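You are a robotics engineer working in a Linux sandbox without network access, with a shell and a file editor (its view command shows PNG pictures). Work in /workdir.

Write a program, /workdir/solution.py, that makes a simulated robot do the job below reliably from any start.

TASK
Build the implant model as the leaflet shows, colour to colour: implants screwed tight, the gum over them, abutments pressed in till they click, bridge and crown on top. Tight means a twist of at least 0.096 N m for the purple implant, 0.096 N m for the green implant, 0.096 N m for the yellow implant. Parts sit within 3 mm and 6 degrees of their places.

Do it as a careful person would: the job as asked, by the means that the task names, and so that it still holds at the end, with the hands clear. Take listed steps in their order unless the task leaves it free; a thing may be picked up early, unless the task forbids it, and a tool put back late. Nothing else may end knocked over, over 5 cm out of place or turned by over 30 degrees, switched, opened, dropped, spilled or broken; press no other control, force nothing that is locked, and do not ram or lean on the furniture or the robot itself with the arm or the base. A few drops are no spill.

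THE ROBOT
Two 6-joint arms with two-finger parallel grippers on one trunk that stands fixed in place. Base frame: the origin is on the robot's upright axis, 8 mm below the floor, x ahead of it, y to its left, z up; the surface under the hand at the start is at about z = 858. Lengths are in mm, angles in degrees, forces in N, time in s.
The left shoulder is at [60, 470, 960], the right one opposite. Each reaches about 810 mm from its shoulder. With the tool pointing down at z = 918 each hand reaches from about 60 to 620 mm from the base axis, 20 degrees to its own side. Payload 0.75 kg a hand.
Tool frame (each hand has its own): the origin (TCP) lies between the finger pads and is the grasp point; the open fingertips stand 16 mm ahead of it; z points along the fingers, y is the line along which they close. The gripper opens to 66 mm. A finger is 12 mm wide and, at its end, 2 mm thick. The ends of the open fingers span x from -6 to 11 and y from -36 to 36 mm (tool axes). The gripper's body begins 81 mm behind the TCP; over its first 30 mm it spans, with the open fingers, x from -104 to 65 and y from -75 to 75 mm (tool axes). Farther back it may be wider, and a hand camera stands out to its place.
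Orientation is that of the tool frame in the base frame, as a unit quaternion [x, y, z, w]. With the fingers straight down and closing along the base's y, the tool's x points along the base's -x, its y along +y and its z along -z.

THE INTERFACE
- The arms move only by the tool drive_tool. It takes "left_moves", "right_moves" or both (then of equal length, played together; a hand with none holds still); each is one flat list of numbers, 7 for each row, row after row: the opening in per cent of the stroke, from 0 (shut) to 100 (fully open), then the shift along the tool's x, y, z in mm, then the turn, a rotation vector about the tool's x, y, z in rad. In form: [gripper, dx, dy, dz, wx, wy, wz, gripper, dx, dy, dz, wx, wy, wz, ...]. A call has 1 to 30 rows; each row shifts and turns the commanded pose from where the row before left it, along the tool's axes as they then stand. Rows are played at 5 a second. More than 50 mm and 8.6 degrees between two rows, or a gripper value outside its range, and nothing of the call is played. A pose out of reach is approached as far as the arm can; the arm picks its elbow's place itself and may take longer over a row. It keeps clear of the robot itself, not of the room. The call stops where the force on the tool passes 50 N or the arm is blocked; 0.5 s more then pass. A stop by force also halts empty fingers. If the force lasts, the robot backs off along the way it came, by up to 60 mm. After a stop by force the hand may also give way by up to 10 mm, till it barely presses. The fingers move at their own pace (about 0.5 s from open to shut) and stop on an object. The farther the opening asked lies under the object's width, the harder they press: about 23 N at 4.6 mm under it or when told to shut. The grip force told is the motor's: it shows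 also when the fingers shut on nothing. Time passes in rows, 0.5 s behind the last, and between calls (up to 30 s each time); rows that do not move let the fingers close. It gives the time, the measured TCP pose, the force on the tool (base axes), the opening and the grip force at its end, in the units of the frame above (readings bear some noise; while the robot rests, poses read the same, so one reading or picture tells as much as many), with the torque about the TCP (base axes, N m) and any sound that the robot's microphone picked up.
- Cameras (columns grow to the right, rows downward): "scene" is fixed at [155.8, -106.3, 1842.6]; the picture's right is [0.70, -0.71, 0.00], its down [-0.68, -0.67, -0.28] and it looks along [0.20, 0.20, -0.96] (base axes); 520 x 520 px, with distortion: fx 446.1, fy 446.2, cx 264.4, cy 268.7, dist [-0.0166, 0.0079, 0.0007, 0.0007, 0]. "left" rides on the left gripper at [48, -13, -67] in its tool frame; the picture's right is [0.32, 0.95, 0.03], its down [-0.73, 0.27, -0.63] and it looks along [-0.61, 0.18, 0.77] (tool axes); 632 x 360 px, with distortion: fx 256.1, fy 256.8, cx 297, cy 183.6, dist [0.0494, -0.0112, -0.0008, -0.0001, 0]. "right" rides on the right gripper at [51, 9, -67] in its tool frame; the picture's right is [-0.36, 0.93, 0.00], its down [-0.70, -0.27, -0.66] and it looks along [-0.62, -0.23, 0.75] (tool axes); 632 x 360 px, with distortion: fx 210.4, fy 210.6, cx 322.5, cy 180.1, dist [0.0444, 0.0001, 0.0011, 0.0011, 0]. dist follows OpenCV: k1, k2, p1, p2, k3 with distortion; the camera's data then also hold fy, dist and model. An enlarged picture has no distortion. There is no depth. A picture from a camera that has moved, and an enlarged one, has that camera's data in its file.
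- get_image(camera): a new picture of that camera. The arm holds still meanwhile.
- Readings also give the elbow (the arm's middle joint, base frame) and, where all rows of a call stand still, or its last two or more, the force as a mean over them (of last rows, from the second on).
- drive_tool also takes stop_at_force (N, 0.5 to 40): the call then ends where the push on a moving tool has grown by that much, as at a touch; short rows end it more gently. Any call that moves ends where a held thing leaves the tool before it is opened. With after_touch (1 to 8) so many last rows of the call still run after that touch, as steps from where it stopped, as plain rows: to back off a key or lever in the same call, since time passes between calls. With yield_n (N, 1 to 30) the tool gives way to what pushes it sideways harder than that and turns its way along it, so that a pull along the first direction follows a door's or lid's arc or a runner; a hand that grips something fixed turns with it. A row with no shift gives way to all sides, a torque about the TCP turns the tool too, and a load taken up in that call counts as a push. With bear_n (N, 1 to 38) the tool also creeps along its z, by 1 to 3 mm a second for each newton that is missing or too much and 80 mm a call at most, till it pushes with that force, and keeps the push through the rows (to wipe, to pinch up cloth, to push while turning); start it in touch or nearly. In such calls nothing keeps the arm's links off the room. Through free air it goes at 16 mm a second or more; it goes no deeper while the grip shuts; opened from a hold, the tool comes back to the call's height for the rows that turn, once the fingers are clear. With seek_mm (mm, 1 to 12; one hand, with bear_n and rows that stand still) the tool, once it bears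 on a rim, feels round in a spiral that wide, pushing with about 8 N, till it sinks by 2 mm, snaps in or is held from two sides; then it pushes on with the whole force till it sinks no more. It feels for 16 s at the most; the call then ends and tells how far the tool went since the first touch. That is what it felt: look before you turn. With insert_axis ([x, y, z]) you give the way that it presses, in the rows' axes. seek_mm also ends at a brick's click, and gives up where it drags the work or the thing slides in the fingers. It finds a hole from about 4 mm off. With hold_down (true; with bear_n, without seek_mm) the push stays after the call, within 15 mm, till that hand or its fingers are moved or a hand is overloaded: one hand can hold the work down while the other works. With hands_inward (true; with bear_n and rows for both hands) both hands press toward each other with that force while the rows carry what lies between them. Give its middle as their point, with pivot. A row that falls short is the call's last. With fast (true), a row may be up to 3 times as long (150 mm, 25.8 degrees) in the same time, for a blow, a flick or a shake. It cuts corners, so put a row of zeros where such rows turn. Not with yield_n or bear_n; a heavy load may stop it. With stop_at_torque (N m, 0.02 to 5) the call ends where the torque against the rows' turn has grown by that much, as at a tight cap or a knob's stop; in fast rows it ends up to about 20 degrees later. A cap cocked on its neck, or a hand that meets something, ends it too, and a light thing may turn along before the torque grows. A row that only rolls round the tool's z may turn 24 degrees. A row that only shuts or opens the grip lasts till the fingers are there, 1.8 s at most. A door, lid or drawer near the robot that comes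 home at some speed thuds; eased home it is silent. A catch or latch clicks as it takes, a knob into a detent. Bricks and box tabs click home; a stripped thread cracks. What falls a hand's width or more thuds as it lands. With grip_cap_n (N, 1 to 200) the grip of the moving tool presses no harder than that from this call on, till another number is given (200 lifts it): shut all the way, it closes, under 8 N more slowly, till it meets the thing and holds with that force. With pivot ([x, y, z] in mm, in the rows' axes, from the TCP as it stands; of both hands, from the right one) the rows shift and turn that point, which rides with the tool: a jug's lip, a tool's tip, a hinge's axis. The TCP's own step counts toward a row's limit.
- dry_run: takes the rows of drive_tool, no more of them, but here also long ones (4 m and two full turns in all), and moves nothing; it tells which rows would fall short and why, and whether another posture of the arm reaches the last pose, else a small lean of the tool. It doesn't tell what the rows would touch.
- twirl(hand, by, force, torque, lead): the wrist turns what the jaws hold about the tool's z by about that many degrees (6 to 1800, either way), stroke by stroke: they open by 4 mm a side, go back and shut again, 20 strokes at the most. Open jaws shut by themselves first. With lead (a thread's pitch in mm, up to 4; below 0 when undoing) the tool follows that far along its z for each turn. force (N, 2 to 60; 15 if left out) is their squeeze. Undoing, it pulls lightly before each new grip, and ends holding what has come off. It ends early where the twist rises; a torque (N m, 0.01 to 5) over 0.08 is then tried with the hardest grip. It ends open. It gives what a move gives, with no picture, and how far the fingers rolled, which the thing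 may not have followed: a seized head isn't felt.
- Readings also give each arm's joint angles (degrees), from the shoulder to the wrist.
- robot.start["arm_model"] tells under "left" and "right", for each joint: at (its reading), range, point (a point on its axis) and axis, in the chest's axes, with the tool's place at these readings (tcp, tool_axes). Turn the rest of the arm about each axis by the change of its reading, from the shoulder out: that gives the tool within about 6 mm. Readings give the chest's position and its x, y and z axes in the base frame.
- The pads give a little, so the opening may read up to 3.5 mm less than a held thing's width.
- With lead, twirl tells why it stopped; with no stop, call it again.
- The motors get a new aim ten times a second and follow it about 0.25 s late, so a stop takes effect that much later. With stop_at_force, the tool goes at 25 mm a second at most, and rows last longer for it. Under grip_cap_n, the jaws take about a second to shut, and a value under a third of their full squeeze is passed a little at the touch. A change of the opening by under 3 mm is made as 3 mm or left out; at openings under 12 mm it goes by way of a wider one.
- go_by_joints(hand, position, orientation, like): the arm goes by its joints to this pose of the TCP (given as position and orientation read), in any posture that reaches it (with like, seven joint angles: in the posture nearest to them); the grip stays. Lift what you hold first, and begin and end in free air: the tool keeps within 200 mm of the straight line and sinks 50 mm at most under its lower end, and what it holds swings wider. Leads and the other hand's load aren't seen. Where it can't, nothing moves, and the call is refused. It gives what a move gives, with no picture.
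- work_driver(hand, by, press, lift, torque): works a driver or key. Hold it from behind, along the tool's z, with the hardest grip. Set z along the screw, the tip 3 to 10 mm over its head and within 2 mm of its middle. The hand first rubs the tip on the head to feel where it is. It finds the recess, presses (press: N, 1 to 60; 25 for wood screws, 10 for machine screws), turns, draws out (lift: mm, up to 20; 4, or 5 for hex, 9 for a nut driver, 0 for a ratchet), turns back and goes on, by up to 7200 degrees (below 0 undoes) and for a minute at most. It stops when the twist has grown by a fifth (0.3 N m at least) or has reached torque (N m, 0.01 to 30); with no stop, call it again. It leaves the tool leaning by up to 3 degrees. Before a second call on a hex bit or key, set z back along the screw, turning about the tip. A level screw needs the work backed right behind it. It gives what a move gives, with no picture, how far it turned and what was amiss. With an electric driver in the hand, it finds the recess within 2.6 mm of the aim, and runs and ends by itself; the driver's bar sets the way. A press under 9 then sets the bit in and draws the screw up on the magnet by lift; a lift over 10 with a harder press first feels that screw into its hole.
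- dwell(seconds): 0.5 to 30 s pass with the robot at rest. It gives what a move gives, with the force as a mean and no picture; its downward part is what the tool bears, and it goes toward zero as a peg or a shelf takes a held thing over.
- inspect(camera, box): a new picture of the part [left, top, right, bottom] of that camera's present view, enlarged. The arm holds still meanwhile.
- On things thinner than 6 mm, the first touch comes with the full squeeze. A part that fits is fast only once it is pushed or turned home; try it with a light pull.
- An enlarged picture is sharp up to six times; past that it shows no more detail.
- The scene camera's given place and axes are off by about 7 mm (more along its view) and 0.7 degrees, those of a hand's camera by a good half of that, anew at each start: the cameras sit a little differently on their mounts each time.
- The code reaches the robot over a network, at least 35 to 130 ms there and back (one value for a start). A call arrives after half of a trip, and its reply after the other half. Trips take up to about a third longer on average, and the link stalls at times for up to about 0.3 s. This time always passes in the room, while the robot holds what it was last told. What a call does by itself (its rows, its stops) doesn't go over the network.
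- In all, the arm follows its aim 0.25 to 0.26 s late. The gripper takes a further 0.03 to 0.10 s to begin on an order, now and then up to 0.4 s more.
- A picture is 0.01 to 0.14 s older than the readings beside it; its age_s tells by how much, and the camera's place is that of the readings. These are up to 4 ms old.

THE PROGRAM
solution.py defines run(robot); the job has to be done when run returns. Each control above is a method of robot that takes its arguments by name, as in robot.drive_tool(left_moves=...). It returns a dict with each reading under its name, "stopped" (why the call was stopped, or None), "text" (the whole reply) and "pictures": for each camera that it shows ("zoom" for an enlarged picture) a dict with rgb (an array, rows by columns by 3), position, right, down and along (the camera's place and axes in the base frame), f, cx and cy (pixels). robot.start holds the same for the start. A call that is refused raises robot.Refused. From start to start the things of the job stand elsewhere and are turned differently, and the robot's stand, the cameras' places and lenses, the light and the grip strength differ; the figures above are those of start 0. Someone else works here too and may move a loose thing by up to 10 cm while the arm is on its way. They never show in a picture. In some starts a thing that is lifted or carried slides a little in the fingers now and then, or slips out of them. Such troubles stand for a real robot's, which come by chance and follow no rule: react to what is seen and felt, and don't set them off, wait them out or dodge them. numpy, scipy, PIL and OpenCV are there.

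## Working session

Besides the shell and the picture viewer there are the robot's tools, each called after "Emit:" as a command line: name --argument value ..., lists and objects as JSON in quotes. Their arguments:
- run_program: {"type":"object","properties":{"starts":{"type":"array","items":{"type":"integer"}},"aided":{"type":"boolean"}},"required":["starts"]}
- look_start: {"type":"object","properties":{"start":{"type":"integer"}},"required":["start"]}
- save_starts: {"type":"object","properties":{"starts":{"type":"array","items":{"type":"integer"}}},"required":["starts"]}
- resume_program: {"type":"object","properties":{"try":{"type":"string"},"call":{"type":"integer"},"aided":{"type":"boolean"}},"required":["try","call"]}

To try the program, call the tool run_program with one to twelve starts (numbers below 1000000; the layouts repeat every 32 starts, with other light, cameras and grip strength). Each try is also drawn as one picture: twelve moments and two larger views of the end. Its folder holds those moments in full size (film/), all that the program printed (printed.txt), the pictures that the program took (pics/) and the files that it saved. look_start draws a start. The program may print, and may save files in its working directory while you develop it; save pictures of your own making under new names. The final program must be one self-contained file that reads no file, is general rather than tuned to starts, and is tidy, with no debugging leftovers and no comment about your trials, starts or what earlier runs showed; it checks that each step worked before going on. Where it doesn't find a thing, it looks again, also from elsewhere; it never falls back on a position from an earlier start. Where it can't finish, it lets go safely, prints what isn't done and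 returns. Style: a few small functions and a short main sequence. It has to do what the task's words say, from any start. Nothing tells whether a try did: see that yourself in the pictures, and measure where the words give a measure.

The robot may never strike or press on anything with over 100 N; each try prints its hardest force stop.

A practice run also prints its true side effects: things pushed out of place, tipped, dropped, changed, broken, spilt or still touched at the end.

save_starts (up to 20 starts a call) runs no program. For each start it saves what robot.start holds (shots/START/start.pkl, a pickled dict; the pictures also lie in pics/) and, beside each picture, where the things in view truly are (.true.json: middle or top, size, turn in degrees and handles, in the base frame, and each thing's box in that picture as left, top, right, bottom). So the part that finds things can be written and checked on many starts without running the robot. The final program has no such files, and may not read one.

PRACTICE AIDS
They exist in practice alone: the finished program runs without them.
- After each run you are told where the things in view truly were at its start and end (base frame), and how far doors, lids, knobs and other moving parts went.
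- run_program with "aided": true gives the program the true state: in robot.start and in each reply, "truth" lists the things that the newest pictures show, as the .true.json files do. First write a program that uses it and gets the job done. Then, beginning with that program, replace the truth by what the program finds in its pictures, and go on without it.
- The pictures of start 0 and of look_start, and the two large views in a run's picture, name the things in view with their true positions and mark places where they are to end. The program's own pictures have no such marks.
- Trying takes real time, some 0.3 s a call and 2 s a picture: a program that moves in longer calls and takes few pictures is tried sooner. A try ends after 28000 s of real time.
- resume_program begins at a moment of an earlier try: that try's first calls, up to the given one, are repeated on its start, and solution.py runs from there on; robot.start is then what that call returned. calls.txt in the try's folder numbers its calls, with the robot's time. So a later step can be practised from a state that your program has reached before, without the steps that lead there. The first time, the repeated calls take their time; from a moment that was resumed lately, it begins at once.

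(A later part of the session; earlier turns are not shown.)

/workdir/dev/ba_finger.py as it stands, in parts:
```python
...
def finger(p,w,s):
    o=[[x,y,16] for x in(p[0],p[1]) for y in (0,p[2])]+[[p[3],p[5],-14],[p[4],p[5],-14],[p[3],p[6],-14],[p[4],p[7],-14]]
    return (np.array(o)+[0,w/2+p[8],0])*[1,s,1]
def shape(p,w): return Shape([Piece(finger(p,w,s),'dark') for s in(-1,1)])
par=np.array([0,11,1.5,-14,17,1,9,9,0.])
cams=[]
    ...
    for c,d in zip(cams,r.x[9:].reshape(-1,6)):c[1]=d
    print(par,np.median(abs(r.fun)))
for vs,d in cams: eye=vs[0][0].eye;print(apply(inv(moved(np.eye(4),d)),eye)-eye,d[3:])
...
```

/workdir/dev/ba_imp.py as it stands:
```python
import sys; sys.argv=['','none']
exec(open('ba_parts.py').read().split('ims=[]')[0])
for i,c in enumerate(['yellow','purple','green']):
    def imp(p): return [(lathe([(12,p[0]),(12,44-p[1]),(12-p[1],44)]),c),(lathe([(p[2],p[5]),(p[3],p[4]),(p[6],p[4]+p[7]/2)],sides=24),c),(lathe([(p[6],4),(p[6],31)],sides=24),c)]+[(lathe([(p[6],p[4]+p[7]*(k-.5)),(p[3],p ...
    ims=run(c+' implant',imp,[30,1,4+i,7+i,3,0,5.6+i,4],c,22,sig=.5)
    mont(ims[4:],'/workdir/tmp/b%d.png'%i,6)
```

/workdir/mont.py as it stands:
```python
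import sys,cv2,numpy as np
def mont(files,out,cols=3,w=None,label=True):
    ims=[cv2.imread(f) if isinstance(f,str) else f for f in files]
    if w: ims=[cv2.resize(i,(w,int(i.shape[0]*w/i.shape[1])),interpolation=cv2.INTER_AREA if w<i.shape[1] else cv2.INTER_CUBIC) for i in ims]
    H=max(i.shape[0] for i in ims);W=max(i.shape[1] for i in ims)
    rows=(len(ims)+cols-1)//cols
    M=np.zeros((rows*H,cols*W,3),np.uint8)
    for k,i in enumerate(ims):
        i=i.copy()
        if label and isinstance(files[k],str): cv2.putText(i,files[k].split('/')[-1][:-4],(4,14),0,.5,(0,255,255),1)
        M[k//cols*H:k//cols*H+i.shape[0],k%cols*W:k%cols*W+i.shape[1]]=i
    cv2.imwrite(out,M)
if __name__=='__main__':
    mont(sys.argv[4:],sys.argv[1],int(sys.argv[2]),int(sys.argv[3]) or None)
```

View /workdir/tmp/a.png

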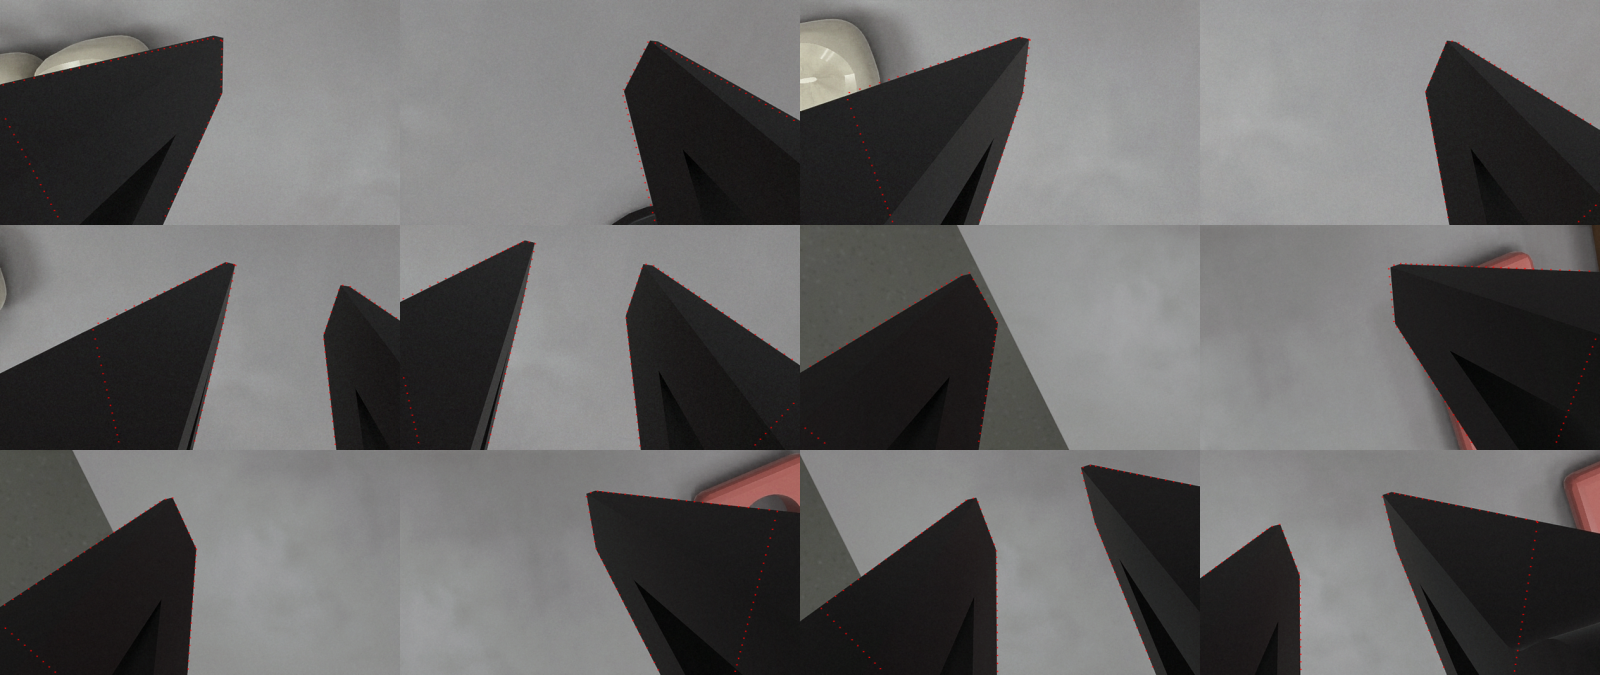

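```bash
cd /workdir/dev; python3 - <<'E'
s=open('ba_finger.py').read()
s=s.replace("[[x,y,16] for x in(p[0],p[1])","[[x,y,z] for x,z in((p[0],16+p[9]),(p[1],16-p[9]))").replace("w/2+p[8],","round(w)/2+p[8]+p[10]*(w<20)+p[11]*(20<w<50),").replace("9,9,0.])","9,9,0.,0,0,0])").replace("x[:9]","x[:12]").replace("x[9:]","x[12:]").replace("    print(par,np.median","print(par,np.median")
open('ba_finger.py','w').write(s)
s=open('ba_imp.py').read()
s=s.replace("[30,1,4+i,7+i,3,0,5.6+i,4]","[30,1,3.7+i,7+i,4,0,5.7+i,4]").replace("sig=.5","sig=.02")
open('ba_imp.py','w').write(s)
E
export OMP_NUM_THREADS=1 OPENBLAS_NUM_THREADS=1; python3 ba_imp.py > ../tmp/a.txt & time python3 ba_finger.py; wait; cat ../tmp/a.txt
```

```text
[66.1, 66.1, 39.9, 39.9, 17.1, 17.1] [66.0, 66.0, 40.0, 40.0, 17.0, 17.0]
[ -0.73   8.94   1.62 -11.18  14.97   2.94   9.    15.05  -1.06  -0.11   0.73   0.36] 0.40685587627269654
[ 1.33  4.2  -1.54] [0.39 0.07 0.19]
[0.52 2.98 1.74] [0.   0.19 0.38]
[-4.1  -2.54  4.59] [-0.1   0.11 -0.18]
[-2.2   0.04  3.52] [-0.   -0.07 -0.35]
[-4.   -0.61  4.76] [-0.03 -0.04  0.34]
[ 3.16 -2.78  2.51] [ 0.1  -0.08 -0.25]
[-0.26 -4.75 -1.11] [-0.08 -0.   -0.15]
[ 1.05  0.09 -5.94] [ 0.33 -0.07 -0.12]
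[ 1.39  1.14 -4.26] [-0.26 -0.04  0.07]
[ 3.09  1.54 -7.01] [-0.12 -0.07 -0.18]
yellow implant
par [29.99  1.    3.7   6.97  4.   -0.    5.69  4.01] 
score [0.96 0.54 0.96 0.89 0.59 0.46 0.61 0.49 0.6  0.91] 
miss [0.28 0.72 0.49 0.3  0.62 1.65 0.39 1.13 0.73 0.22]
purple implant
par [30.    1.    4.71  7.99  4.01 -0.01  6.7   4.  ] 
score [0.98 0.94 0.91 0.6  0.94 0.48 0.98 0.94 0.84 0.87] 
miss [0.42 0.23 0.15 0.31 0.42 1.14 0.21 0.28 0.19 0.16]
green implant
par [30.    1.    5.71  8.99  4.01 -0.02  7.7   4.01] 
score [0.55 0.89 0.95 0.93 0.93 0.98 0.99 0.96 0.91] 
miss [1.23 0.25 0.12 0.21 0.22 0.12 0.15 0.15 0.19]
real	0m15.924s
user	0m28.932s
sys	0m0.991s
```

View /workdir/tmp/b0.png

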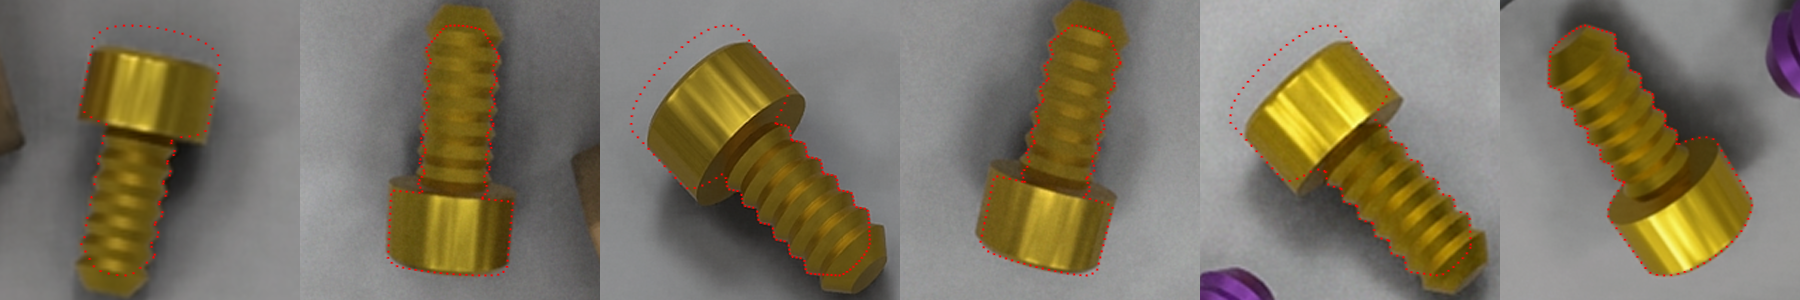

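```bash
cd /workdir && ls && ls dev src runs && cat solution.py
```

```text
dev
mont.py
pics
runs
shots
solution.py
src
start0
tmp
tools_montage.py
dev:
__pycache__
ba.py
ba_finger.py
ba_imp.py
ba_jaw.py
ba_parts.py
data.py
kin.py

runs:
002_start1
004_start9
005_start1
006_start1
006_start20
006_start21
006_start6
007_start20
008_start12
008_start19
008_start20
008_start6
008_start8

src:
10_geometry.py
20_shapes.py
30_vision.py
import sys; sys.path.insert(0,'/workdir/dev')
from kin import *
PARK=np.array([85,-12,100,0,92,0.])
def run(robot):
    sys.stdout=open('out.txt','w',buffering=1)
    t0=time.time();R=Rec(robot)
    for h in SIDE: jmove(R,h,PARK)
    R.tag='scene';r=R.get_image(camera='scene');S=r['pictures']['scene']
    T={t['name']:t for t in robot.start.get('truth',[])};T.update({t['name']:t for t in r['truth']})
    for k,t in T.items():
        if 'lamp' in k or 'stand' in k: continue
        R.tag='scene '+k;zoom(R,'scene',S,t['centre'],max(t['size'])*.6)
    j=np.array(T['jawbone model']['centre'])
    for y in (-330,-110,110,330):
        R.tag='tile';zoom(R,'scene',S,j+[30,y+60,-20],210)
    for h in SIDE:
        sh=np.array([60,-470*SIDE[h]])
        for k,t in T.items():
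            if 'lamp' in k or 'stand' in k or 'leaf' in k or 'jaw' in k: continue
            c=np.array(t['centre']);d=c[:2]-sh
            if (c[1]>0)!=(h=='left') or c[0]>j[0]+110: continue
            tl=np.degrees(np.arcsin(np.clip((np.linalg.norm(d)-540)/200,0,1)))
            Rm=rz(np.degrees(np.arctan2(d[1],d[0])))@ry(-tl)@DOWN
            P=pose(Rm,c-Rm[:,2]*75);U=pose(Rm,c-Rm[:,2]*130-[*(d/np.linalg.norm(d)*20),0])
            jmove(R,h,ik(h,U,PARK));R.line(h,P)
            R.tag=h+' '+k;p=R.get_image(camera=h)['pictures'][h];zoom(R,h,p,c,max(t['size'])*.6+20)
            R.line(h,U)
        jmove(R,h,ik(h,pose(ry(15)@DOWN,[j[0],-440*SIDE[h],1020]),PARK))
        p=R.get_image(camera=h)['pictures'][h];M=rd(R.r,h)
        for g in (100,60,25):
            R.line(h,R.C[h],g);R.tag=f'finger {h} {g}';R.get_image(camera=h)
            for s in (-1,1): zoom(R,h,p,(M@[0,s*g*.33,10,1])[:3],18)
        jmove(R,h,PARK,100)
    h='left'
    for q in ([40,-10,100,0,20,0],[40,-10,100,0,20,90]):
        jmove(R,h,np.array(q,float));R.tag='gripper';zoom(R,'scene',S,(rd(R.r,h)@[0,0,-90,1])[:3],150)
    print(time.time()-t0)
```

```bash
cd /workdir && cat src/*.py && cat dev/kin.py dev/data.py
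```

```text
"""Builds the dental implant model: implants, gum, abutments, bridge and crown."""
import itertools

import cv2
import numpy as np
from scipy.optimize import least_squares
from scipy.spatial import ConvexHull
from scipy.spatial.transform import Rotation

# ---------------------------------------------------------------- geometry

X, Y, Z = np.eye(3)
inv = np.linalg.inv
norm = np.linalg.norm


def unit(v):
    return v / max(norm(v), 1e-9)


def turn(axis, degrees=1.0):
    return cv2.Rodrigues(np.radians(degrees) * np.asarray(axis, float))[0]


def pose(rotation=np.eye(3), position=(0, 0, 0)):
    out = np.eye(4)
    out[:3, :3], out[:3, 3] = rotation, position
    return out


def apply(frame, points):
    return np.asarray(points) @ frame[:3, :3].T + frame[:3, 3]


def shifted(frame, by):
    return pose(frame[:3, :3], frame[:3, 3] + by)


def gap(a, b):
    """Shift (mm) and rotation vector (degrees) that lead from pose a to pose b."""
    spin = Rotation.from_matrix(b[:3, :3] @ a[:3, :3].T).as_rotvec(degrees=True)
    return np.r_[b[:3, 3] - a[:3, 3], spin]


def moved(frame, step):
    return pose(turn(step[3:]) @ frame[:3, :3], frame[:3, 3] + step[:3])


def angle(a, b):
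    return np.degrees(np.arccos(np.clip(unit(a) @ unit(b), -1, 1)))


def heading(v):
    return np.degrees(np.arctan2(v[1], v[0]))


def wrap(degrees):
    return (degrees + 180) % 360 - 180


def swing(a, b):
    """The smallest rotation that takes direction a to direction b."""
    axis = np.cross(a, b)
    return turn(unit(axis) if norm(axis) > 1e-9 else unit(np.cross(a, [.6, .8, 0])), angle(a, b))


# ---------------------------------------------------------------- shapes


class Piece:
    """A convex solid, or a level patch (sign -1: a hole), of one colour."""

    def __init__(self, corners, colour, sign=1):
        self.corners, self.colour, self.sign = np.asarray(corners, float), colour, sign
        self.solid = np.ptp(self.corners[:, 2]) > 1e-6
        self.middle = (self.corners.min(0) + self.corners.max(0)) / 2
        self.radius = norm(self.corners - self.middle, axis=1).max()
        if self.solid:
            self.planes = np.unique(ConvexHull(self.corners).equations.round(4), axis=0)

    def faces(self, eye):
        return self.solid or unit(eye - self.middle)[2] > .12

    def distance(self, points):
        return (points @ self.planes[:, :3].T + self.planes[:, 3]).max(axis=-1)

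    def crossed(self, eye, points, beyond):
        """Whether the sight lines from the eye, up to `beyond` mm past the points, go through the solid."""
        out = np.zeros(len(points), bool)
        length = norm(points - eye, axis=1)
        rays = (points - eye) / length[:, None]
        near = norm(self.middle - eye) ** 2 - (rays @ (self.middle - eye)) ** 2 < self.radius ** 2
        if self.solid and near.any():
            rate = rays[near] @ self.planes[:, :3].T + 1e-12
            at = -(self.planes[:, :3] @ eye + self.planes[:, 3]) / rate
            enter, leave = np.where(rate < 0, at, 0).max(1), np.where(rate > 0, at, 1e6).min(1)
            out[near] = enter < np.minimum(leave, (length + beyond)[near])
        return out


class Shape:
    def __init__(self, pieces, rough=.1):
        self.pieces, self.rough = pieces, rough
        self.corners = np.vstack([p.corners for p in pieces])
        self.index = np.split(np.arange(len(self.corners)), np.cumsum([len(p.corners) for p in pieces])[:-1])
        self.middle = (self.corners.min(0) + self.corners.max(0)) / 2
        self.radius = norm(self.corners - self.middle, axis=1).max()

    def between(self, pairs):
        a, b = self.corners[pairs[:, 0].astype(int)], self.corners[pairs[:, 1].astype(int)]
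        return a + (b - a) * pairs[:, 2:3]

    def distance(self, points):
        return np.min([p.distance(points) for p in self.pieces if p.solid], axis=0)


def lathe(profile, x=0.0, y=0.0, sides=40):
    a = np.linspace(0, 2 * np.pi, sides, endpoint=False)
    return np.vstack([np.c_[x + r * np.cos(a), y + r * np.sin(a), np.full(sides, z)] for r, z in profile])


def block(half_x, half_y, low, high, bevel=0.0):
    half = np.array([half_x, half_y, (high - low) / 2])
    signs = np.array(list(itertools.product((-1, 1), repeat=3)))
    ways = [unit(np.array(v, float)) for v in itertools.product((0, 1), repeat=3) if any(v)] if bevel else [Z]
    return np.vstack([signs * (half - bevel + bevel * way) for way in ways]) + Z * (low + high) / 2


# ---------------------------------------------------------------- pictures


class View:
    """An undistorted picture with the pose of its camera."""

    def __init__(self, picture, camera, white):
        self.camera, self.eye = camera, camera[:3, 3]
        self.f, self.centre = picture["f"], np.array([picture["cx"], picture["cy"]])
        self.rgb = picture["rgb"].astype(np.float32) / np.float32(white)
        self.size = np.array(self.rgb.shape[1::-1])
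        self.maps, self.blockers = {}, []

    def local(self, points):
        return (np.asarray(points) - self.eye) @ self.camera[:3, :3]

    def project(self, points):
        p = self.local(points)
        return self.centre + self.f * p[..., :2] / np.maximum(p[..., 2:], 5)

    def ray(self, pixel):
        return self.camera[:3, :3] @ np.r_[(pixel - self.centre) / self.f, 1]

    def on_level(self, pixel, z):
        ray = self.ray(pixel)
        return self.eye + ray * (z - self.eye[2]) / min(ray[2], -1e-3)

    def holds(self, pixels, margin=0):
        return np.all((pixels >= margin) & (pixels < self.size - 1 - margin), axis=-1)

    def map(self, colour):
        if colour not in self.maps:
            self.maps[colour] = colour_map(self.rgb, colour)
        return self.maps[colour]


def colour_map(rgb, colour):
    """How much each pixel is of that colour, from 0 to 1."""
    r, g, b = cv2.split(cv2.GaussianBlur(rgb, (0, 0), 1.2 if colour in ("ivory", "paper") else .8))
    warm, red = (np.minimum(r, g) - b) / (g + 15), (r - g) / (r + 15)
    light = np.maximum(np.maximum(r, g), b) / np.percentile(g[::4, ::4], 85)

    def band(v, a, b, c=8, d=9):
        return np.clip(np.minimum((v - a) / (b - a), (d - v) / (d - c)), 0, 1)

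    if colour == "green":
        return band((g - np.maximum(r, b)) / (g + 15), .03, .4)
    if colour == "purple":
        return band((b - g) / (b + 15), .1, .55)
    if colour == "yellow":
        return band(warm - .6 * np.maximum(red - .22, 0), .25, .7)
    if colour == "pink":
        out = band((r - np.maximum(g, b)) / (r + 15) - np.maximum(warm, 0), .04, .24)
    elif colour == "dark":
        out = band(-light, -.7, -.3) * band(-abs(warm) - abs(red), -.6, -.35)
    elif colour == "wood":
        out = band(warm, .08, .22, .52, .66) * band(red, .1, .19)
    elif colour == "bone":
        out = band(warm, .04, .16, .4, .55) * band(red, -.1, -.02, .15, .22)
    elif colour == "ivory":
        out = band(warm + red / 2, .015, .1, .2, .27) * band(red, -.12, -.06, .11, .2) * band(light, .22, .4)
    else:
        out = band(warm + red / 2, .005, .055, .2, .27) * band(light, .25, .5)
    return cv2.morphologyEx(out, cv2.MORPH_OPEN, np.ones((3, 3), np.uint8))


def sample(image, pixels):
    pixels = pixels.astype(np.float32)
    return cv2.remap(image, pixels[..., 0], pixels[..., 1], cv2.INTER_LINEAR, borderMode=cv2.BORDER_REPLICATE)


def outline(shape, place, view):
    """Points on the visible colour edges of a shape: corner pairs, weights, picture normals and colours."""
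    corners = apply(place, shape.corners)
    pixels, depth = view.project(corners), view.local(corners)[:, 2]
    eye = apply(inv(place), view.eye)
    found = [np.zeros((0, 6))]
    for k, piece in enumerate(shape.pieces):
        index = shape.index[k][depth[shape.index[k]] > 12]
        if piece.colour is None or len(index) < len(piece.corners) or not piece.faces(eye):
            continue
        a = index[cv2.convexHull(pixels[index].astype(np.float32), returnPoints=False)[:, 0]]
        b = np.roll(a, -1)
        side = pixels[b] - pixels[a]
        length = norm(side, axis=1) + 1e-9
        ends = np.cumsum(length)
        along = np.arange(1, ends[-1], np.clip(ends[-1] / 60, 3, 12))
        i = np.searchsorted(ends, along)
        normal = piece.sign * side[i, ::-1] * [1, -1] / length[i, None]
        found.append(np.c_[a[i], b[i], 1 - (ends[i] - along) / length[i], normal, np.full(len(i), k)])
    found = np.vstack(found)
    found = found[view.holds(view.project(apply(place, shape.between(found))), 4)]
    points, owner = shape.between(found), found[:, 5].astype(int)
    hidden = np.zeros(len(found), bool)
    for k, piece in enumerate(shape.pieces):
        alike = np.array([p.colour == piece.colour and p.sign > 0 and p.solid for p in shape.pieces])[owner]
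        hidden |= piece.crossed(eye, points, np.where(alike, 1e3, -1.0)) & (owner != k)
    for other, at in view.blockers:
        if other is not shape:
            into = inv(at) @ place
            for piece in other.pieces:
                hidden |= piece.crossed(apply(into, eye), apply(into, points), -1.0)
    return found[~hidden]


def find_edges(shape, place, view, reach):
    """For each outline point: where the picture has that edge, within `reach` pixels, and how clear it is."""
    found = outline(shape, place, view)
    pixels, normal = view.project(apply(place, shape.between(found))), found[:, 3:5]
    if not len(found):
        return found, pixels, np.zeros(0)
    steps = np.arange(-int(reach) - 3, int(reach) + 4)
    lines = pixels[:, None] + steps[:, None] * normal[:, None]
    colours = np.array([p.colour for p in shape.pieces])[found[:, 5].astype(int)]
    profile = np.zeros(lines.shape[:2])
    for colour in set(colours):
        profile[colours == colour] = sample(view.map(colour), lines[colours == colour])
    drop = sum(profile[:, 3 - k:len(steps) - 3 - k] - profile[:, 3 + k:len(steps) - 3 + k] for k in (1, 2, 3)) / 3
    best = np.argmax(drop * (1 - .4 * (steps[3:-3] / reach) ** 2), axis=1)
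    clear = np.clip((drop[np.arange(len(best)), best] - .08) / .15, 0, 1)
    pixels = pixels + steps[3:-3][best, None] * normal
    fine = np.arange(-3, 3.1, .5)
    rgb = sample(view.rgb, pixels[:, None] + fine[:, None] * normal[:, None])
    contrast = rgb[:, -2:].mean(1) - rgb[:, :2].mean(1)
    slope = np.maximum(np.einsum("ijk,ik->ij", np.diff(rgb, axis=1), contrast), 0) ** 2 + 1e-6
    return found, pixels + (slope @ (fine[1:] - .25) / slope.sum(1))[:, None] * normal, clear


def fit(shape, start, views, slack, reach=6.0):
    """Moves a shape until its outline lies on the edges in the views.

    slack: how far (mm, degrees) it is expected to be off on each axis. Returns its pose and the share of
    the outline that was matched."""
    place, stiff = start, np.diag(1 / np.square(np.asarray(slack, float)))
    for stage in (1, 1, .5, .25, .12, 0):
        edges = []
        for view in views:
            zoom = view.f / max(norm(apply(place, shape.middle) - view.eye), 30)
            pixels = np.clip(stage * reach * zoom, 3, 60)
            found, seen, clear = find_edges(shape, place, view, pixels)
            edges.append((view, shape.between(found), found[:, 3:5], seen, clear, pixels, zoom))
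        for _ in range(3):
            matrix, pull, matched = stiff.copy(), stiff @ gap(place, start), []
            for view, points, normal, seen, clear, pixels, zoom in edges:
                world = apply(place, points)
                p = view.local(world)
                miss = np.sum(normal * (seen - view.project(world)), axis=1)
                slope = np.c_[normal, -np.sum(normal * p[:, :2], axis=1) / p[:, 2]] * view.f / p[:, 2:]
                slope = slope @ view.camera[:3, :3].T
                slope = np.c_[slope, np.radians(np.cross(world - place[:3, 3], slope))]
                weight = .25 * clear / (1 + (2.5 * miss / pixels) ** 2) ** 2
                matrix += slope.T @ (slope * weight[:, None])
                pull += slope.T @ (miss * weight)
                matched.append(clear / (1 + (miss / (1 + shape.rough * zoom)) ** 4))
            place = moved(place, np.linalg.solve(matrix, pull))
    matched = np.concatenate(matched)
    return place, matched.sum() / max(len(matched), 25)


import numpy as np, cv2, pickle, time
from scipy.spatial.transform import Rotation as Rot
np.set_printoptions(precision=2,suppress=True,linewidth=200)
SIDE={'left':-1,'right':1}
def rx(a): c,s=np.cos(np.radians(a)),np.sin(np.radians(a)); return np.array([[1,0,0],[0,c,-s],[0,s,c]])
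def ry(a): c,s=np.cos(np.radians(a)),np.sin(np.radians(a)); return np.array([[c,0,s],[0,1,0],[-s,0,c]])
def rz(a): c,s=np.cos(np.radians(a)),np.sin(np.radians(a)); return np.array([[c,-s,0],[s,c,0],[0,0,1]])
def pose(R,p):
    T=np.eye(4);T[:3,:3]=R;T[:3,3]=p;return T
inv=np.linalg.inv
DOWN=ry(180)
def fk(h,q):
    s=SIDE[h];R=rz(s*q[0])@ry(q[1]);p=np.array([60,-470.*s,960])+R@[59.55,0,300]
    R=R@ry(q[2]-90);p=p+R@[300,0,0];R=R@rx(s*q[3])@ry(q[4])@rx(s*q[5]);p=p+R@[199.7,0,0]
    return pose(R@ry(90),p)
def diff(A,B):
    return np.r_[B[:3,3]-A[:3,3],Rot.from_matrix(B[:3,:3]@A[:3,:3].T).as_rotvec(degrees=True)]
def rd(r,h): return pose(Rot.from_quat(r[h+'_orientation']).as_matrix(),r[h+'_position'])
def jq(r,h): return np.delete(np.array(r[h+'_joint angles']),2)
def rows(A,B,g,step=30,turn=7):
    d=diff(A,B);n=max(1,int(np.ceil(max(np.linalg.norm(d[:3])/step,np.linalg.norm(d[3:])/turn))))
    out=[];P=A
    for i in range(1,n+1):
        Q=pose(Rot.from_rotvec(d[3:]*i/n,degrees=True).as_matrix()@A[:3,:3],A[:3,3]+d[:3]*i/n)
        D=inv(P)@Q;out+=[g,*D[:3,3],*Rot.from_matrix(D[:3,:3]).as_rotvec()];P=Q
    return [float(v) for v in out]
UP,FORE,TOOL=np.hypot(59.55,300),300,199.7
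BEND=np.degrees(np.arctan2(59.55,300))
def ik(h,T,near):
    s=SIDE[h];w=T[:3,3]-TOOL*T[:3,2]-[60,-470.*s,960]
    a=np.degrees(np.arctan2(w[1],w[0]));r=np.hypot(w[0],w[1]);D=np.linalg.norm(w)
    if D>UP+FORE: return None
    e=np.degrees(np.arccos((D*D-UP*UP-FORE*FORE)/(2*UP*FORE)))
    sh=np.degrees(np.arctan2(r,w[2])-np.arccos((D*D+UP*UP-FORE*FORE)/(2*UP*D)))-BEND
    el=e+BEND
    M=(rz(a)@ry(sh+el-90)).T@T[:3,:3]@ry(-90)
    p=np.degrees(np.arccos(np.clip(M[0,0],-1,1)));r1=np.degrees(np.arctan2(M[1,0],-M[2,0]));r2=np.degrees(np.arctan2(M[0,1],M[0,2]))
    wrap=lambda x:(x+180)%360-180
    c=[np.array([s*a,sh,el,s*r1,p,s*r2]),np.array([s*a,sh,el,wrap(s*r1+180),-p,wrap(s*r2+180)])]
    return min(c,key=lambda q:np.abs(q-near).sum())
class Rec:
    def __init__(s,robot):
        s.robot=robot;s.n=0;s.start=robot.start;s.r=robot.start;s.f=open('log.pkl','wb');s.Refused=robot.Refused
        s.C={h:rd(s.r,h) for h in SIDE};s.g={h:s.r[h+'_gripper_width']/.66 for h in SIDE};s.tag=''
        s.dump('start',{},s.r)
    def dump(s,name,k,r):
        pickle.dump(dict(n=s.n,name=name,args=k,tag=s.tag,C=dict(s.C),r={a:b for a,b in r.items() if a!='pictures'}),s.f);s.f.flush()
    def __getattr__(s,name):
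        def f(**k):
            s.n+=1;r=getattr(s.robot,name)(**k)
            if 'clock' in r and 'left_position' in r: s.r=r
            s.dump(name,k,r);return r
        return f
    def line(s,h,T,g=None,**k):
        if g is not None:s.g[h]=g
        m=rows(s.C[h],T,min(100,s.g[h]),45,8)+[min(100,s.g[h]),0,0,0,0,0,0];s.C[h]=T
        for i in range(0,len(m),210): r=s.drive_tool(**{h+'_moves':m[i:i+210]},**k)
        if r['stopped']: print('STOP',r['stopped'])
        return r
def load(run):
    out=[];f=open(run+'/log.pkl','rb')
    while 1:
        try: out.append(pickle.load(f))
        except Exception: return out
def proj(p,X):
    Rc=np.array([p['right'],p['down'],p['along']]);Y=(np.atleast_2d(X)-p['position'])@Rc.T
    return Y[:,:2]/Y[:,2:]*p['f']+[p['cx'],p['cy']]
def zoom(R,cam,p,X,rad):
    u=proj(p,X)[0];H,W=p['rgb'].shape[:2];a=rad*p['f']/((np.array(X)-p['position'])@p['along']);a=min(max(a,H/12),H/2);b=a*W/H
    u=np.clip(u,[b,a],[W-b,H-a])
    return R.inspect(camera=cam,box=[int(round(v)) for v in(u[0]-b,u[1]-a,u[0]+b,u[1]+a)])
def jmove(R,h,q1,g=None):
    q0=ik(h,R.C[h],jq(R.r,h));n=int(np.abs(q1-q0).max()/4)+1;m=[];A=R.C[h]
    if g is not None:R.g[h]=g
    for i in range(1,n+1):
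        B=fk(h,q0+(q1-q0)*i/n);m+=rows(A,B,min(100,R.g[h]),45,8);A=B
    R.C[h]=A
    for i in range(0,len(m),210): r=R.drive_tool(**{h+'_moves':m[i:i+210]})
    if r['stopped']: print('STOP',r['stopped'])
    return r
import sys,glob,json; sys.path[:0]=['/workdir/dev','/workdir']
from kin import *
from mont import mont
def pic(f):
    p={k:(np.array(v) if isinstance(v,list) else v) for k,v in json.load(open(f[:-4]+'.json')).items()};p['rgb']=cv2.imread(f)[:,:,::-1].copy();p['file']=f;return p
def pics(run):
    "list of picture dicts with tag, n, last readings r, truth"
    run='/workdir/runs/'+run;out=[];last=None;T={}
    files=sorted([f for f in glob.glob(run+'/pics/*.png') if not f.split('/')[-1].startswith('000_')],key=lambda f:int(f.split('/')[-1].split('_')[0]))
    for e in load(run):
        if 'left_position' in e['r']: last=e['r']
        T={**T,**{t['name']:t for t in e['r'].get('truth') or []}}
        for f in ([files.pop(0)] if e['name'] in('inspect','get_image') and files else []):
            p=pic(f);p.update(tag=e['tag'],n=e['n'],r=last,T=T,zoom='zoom' in f,cam=e['args'].get('camera'));out.append(p)
    return out
def bgr(p): return p['rgb'][:,:,::-1].copy()
```

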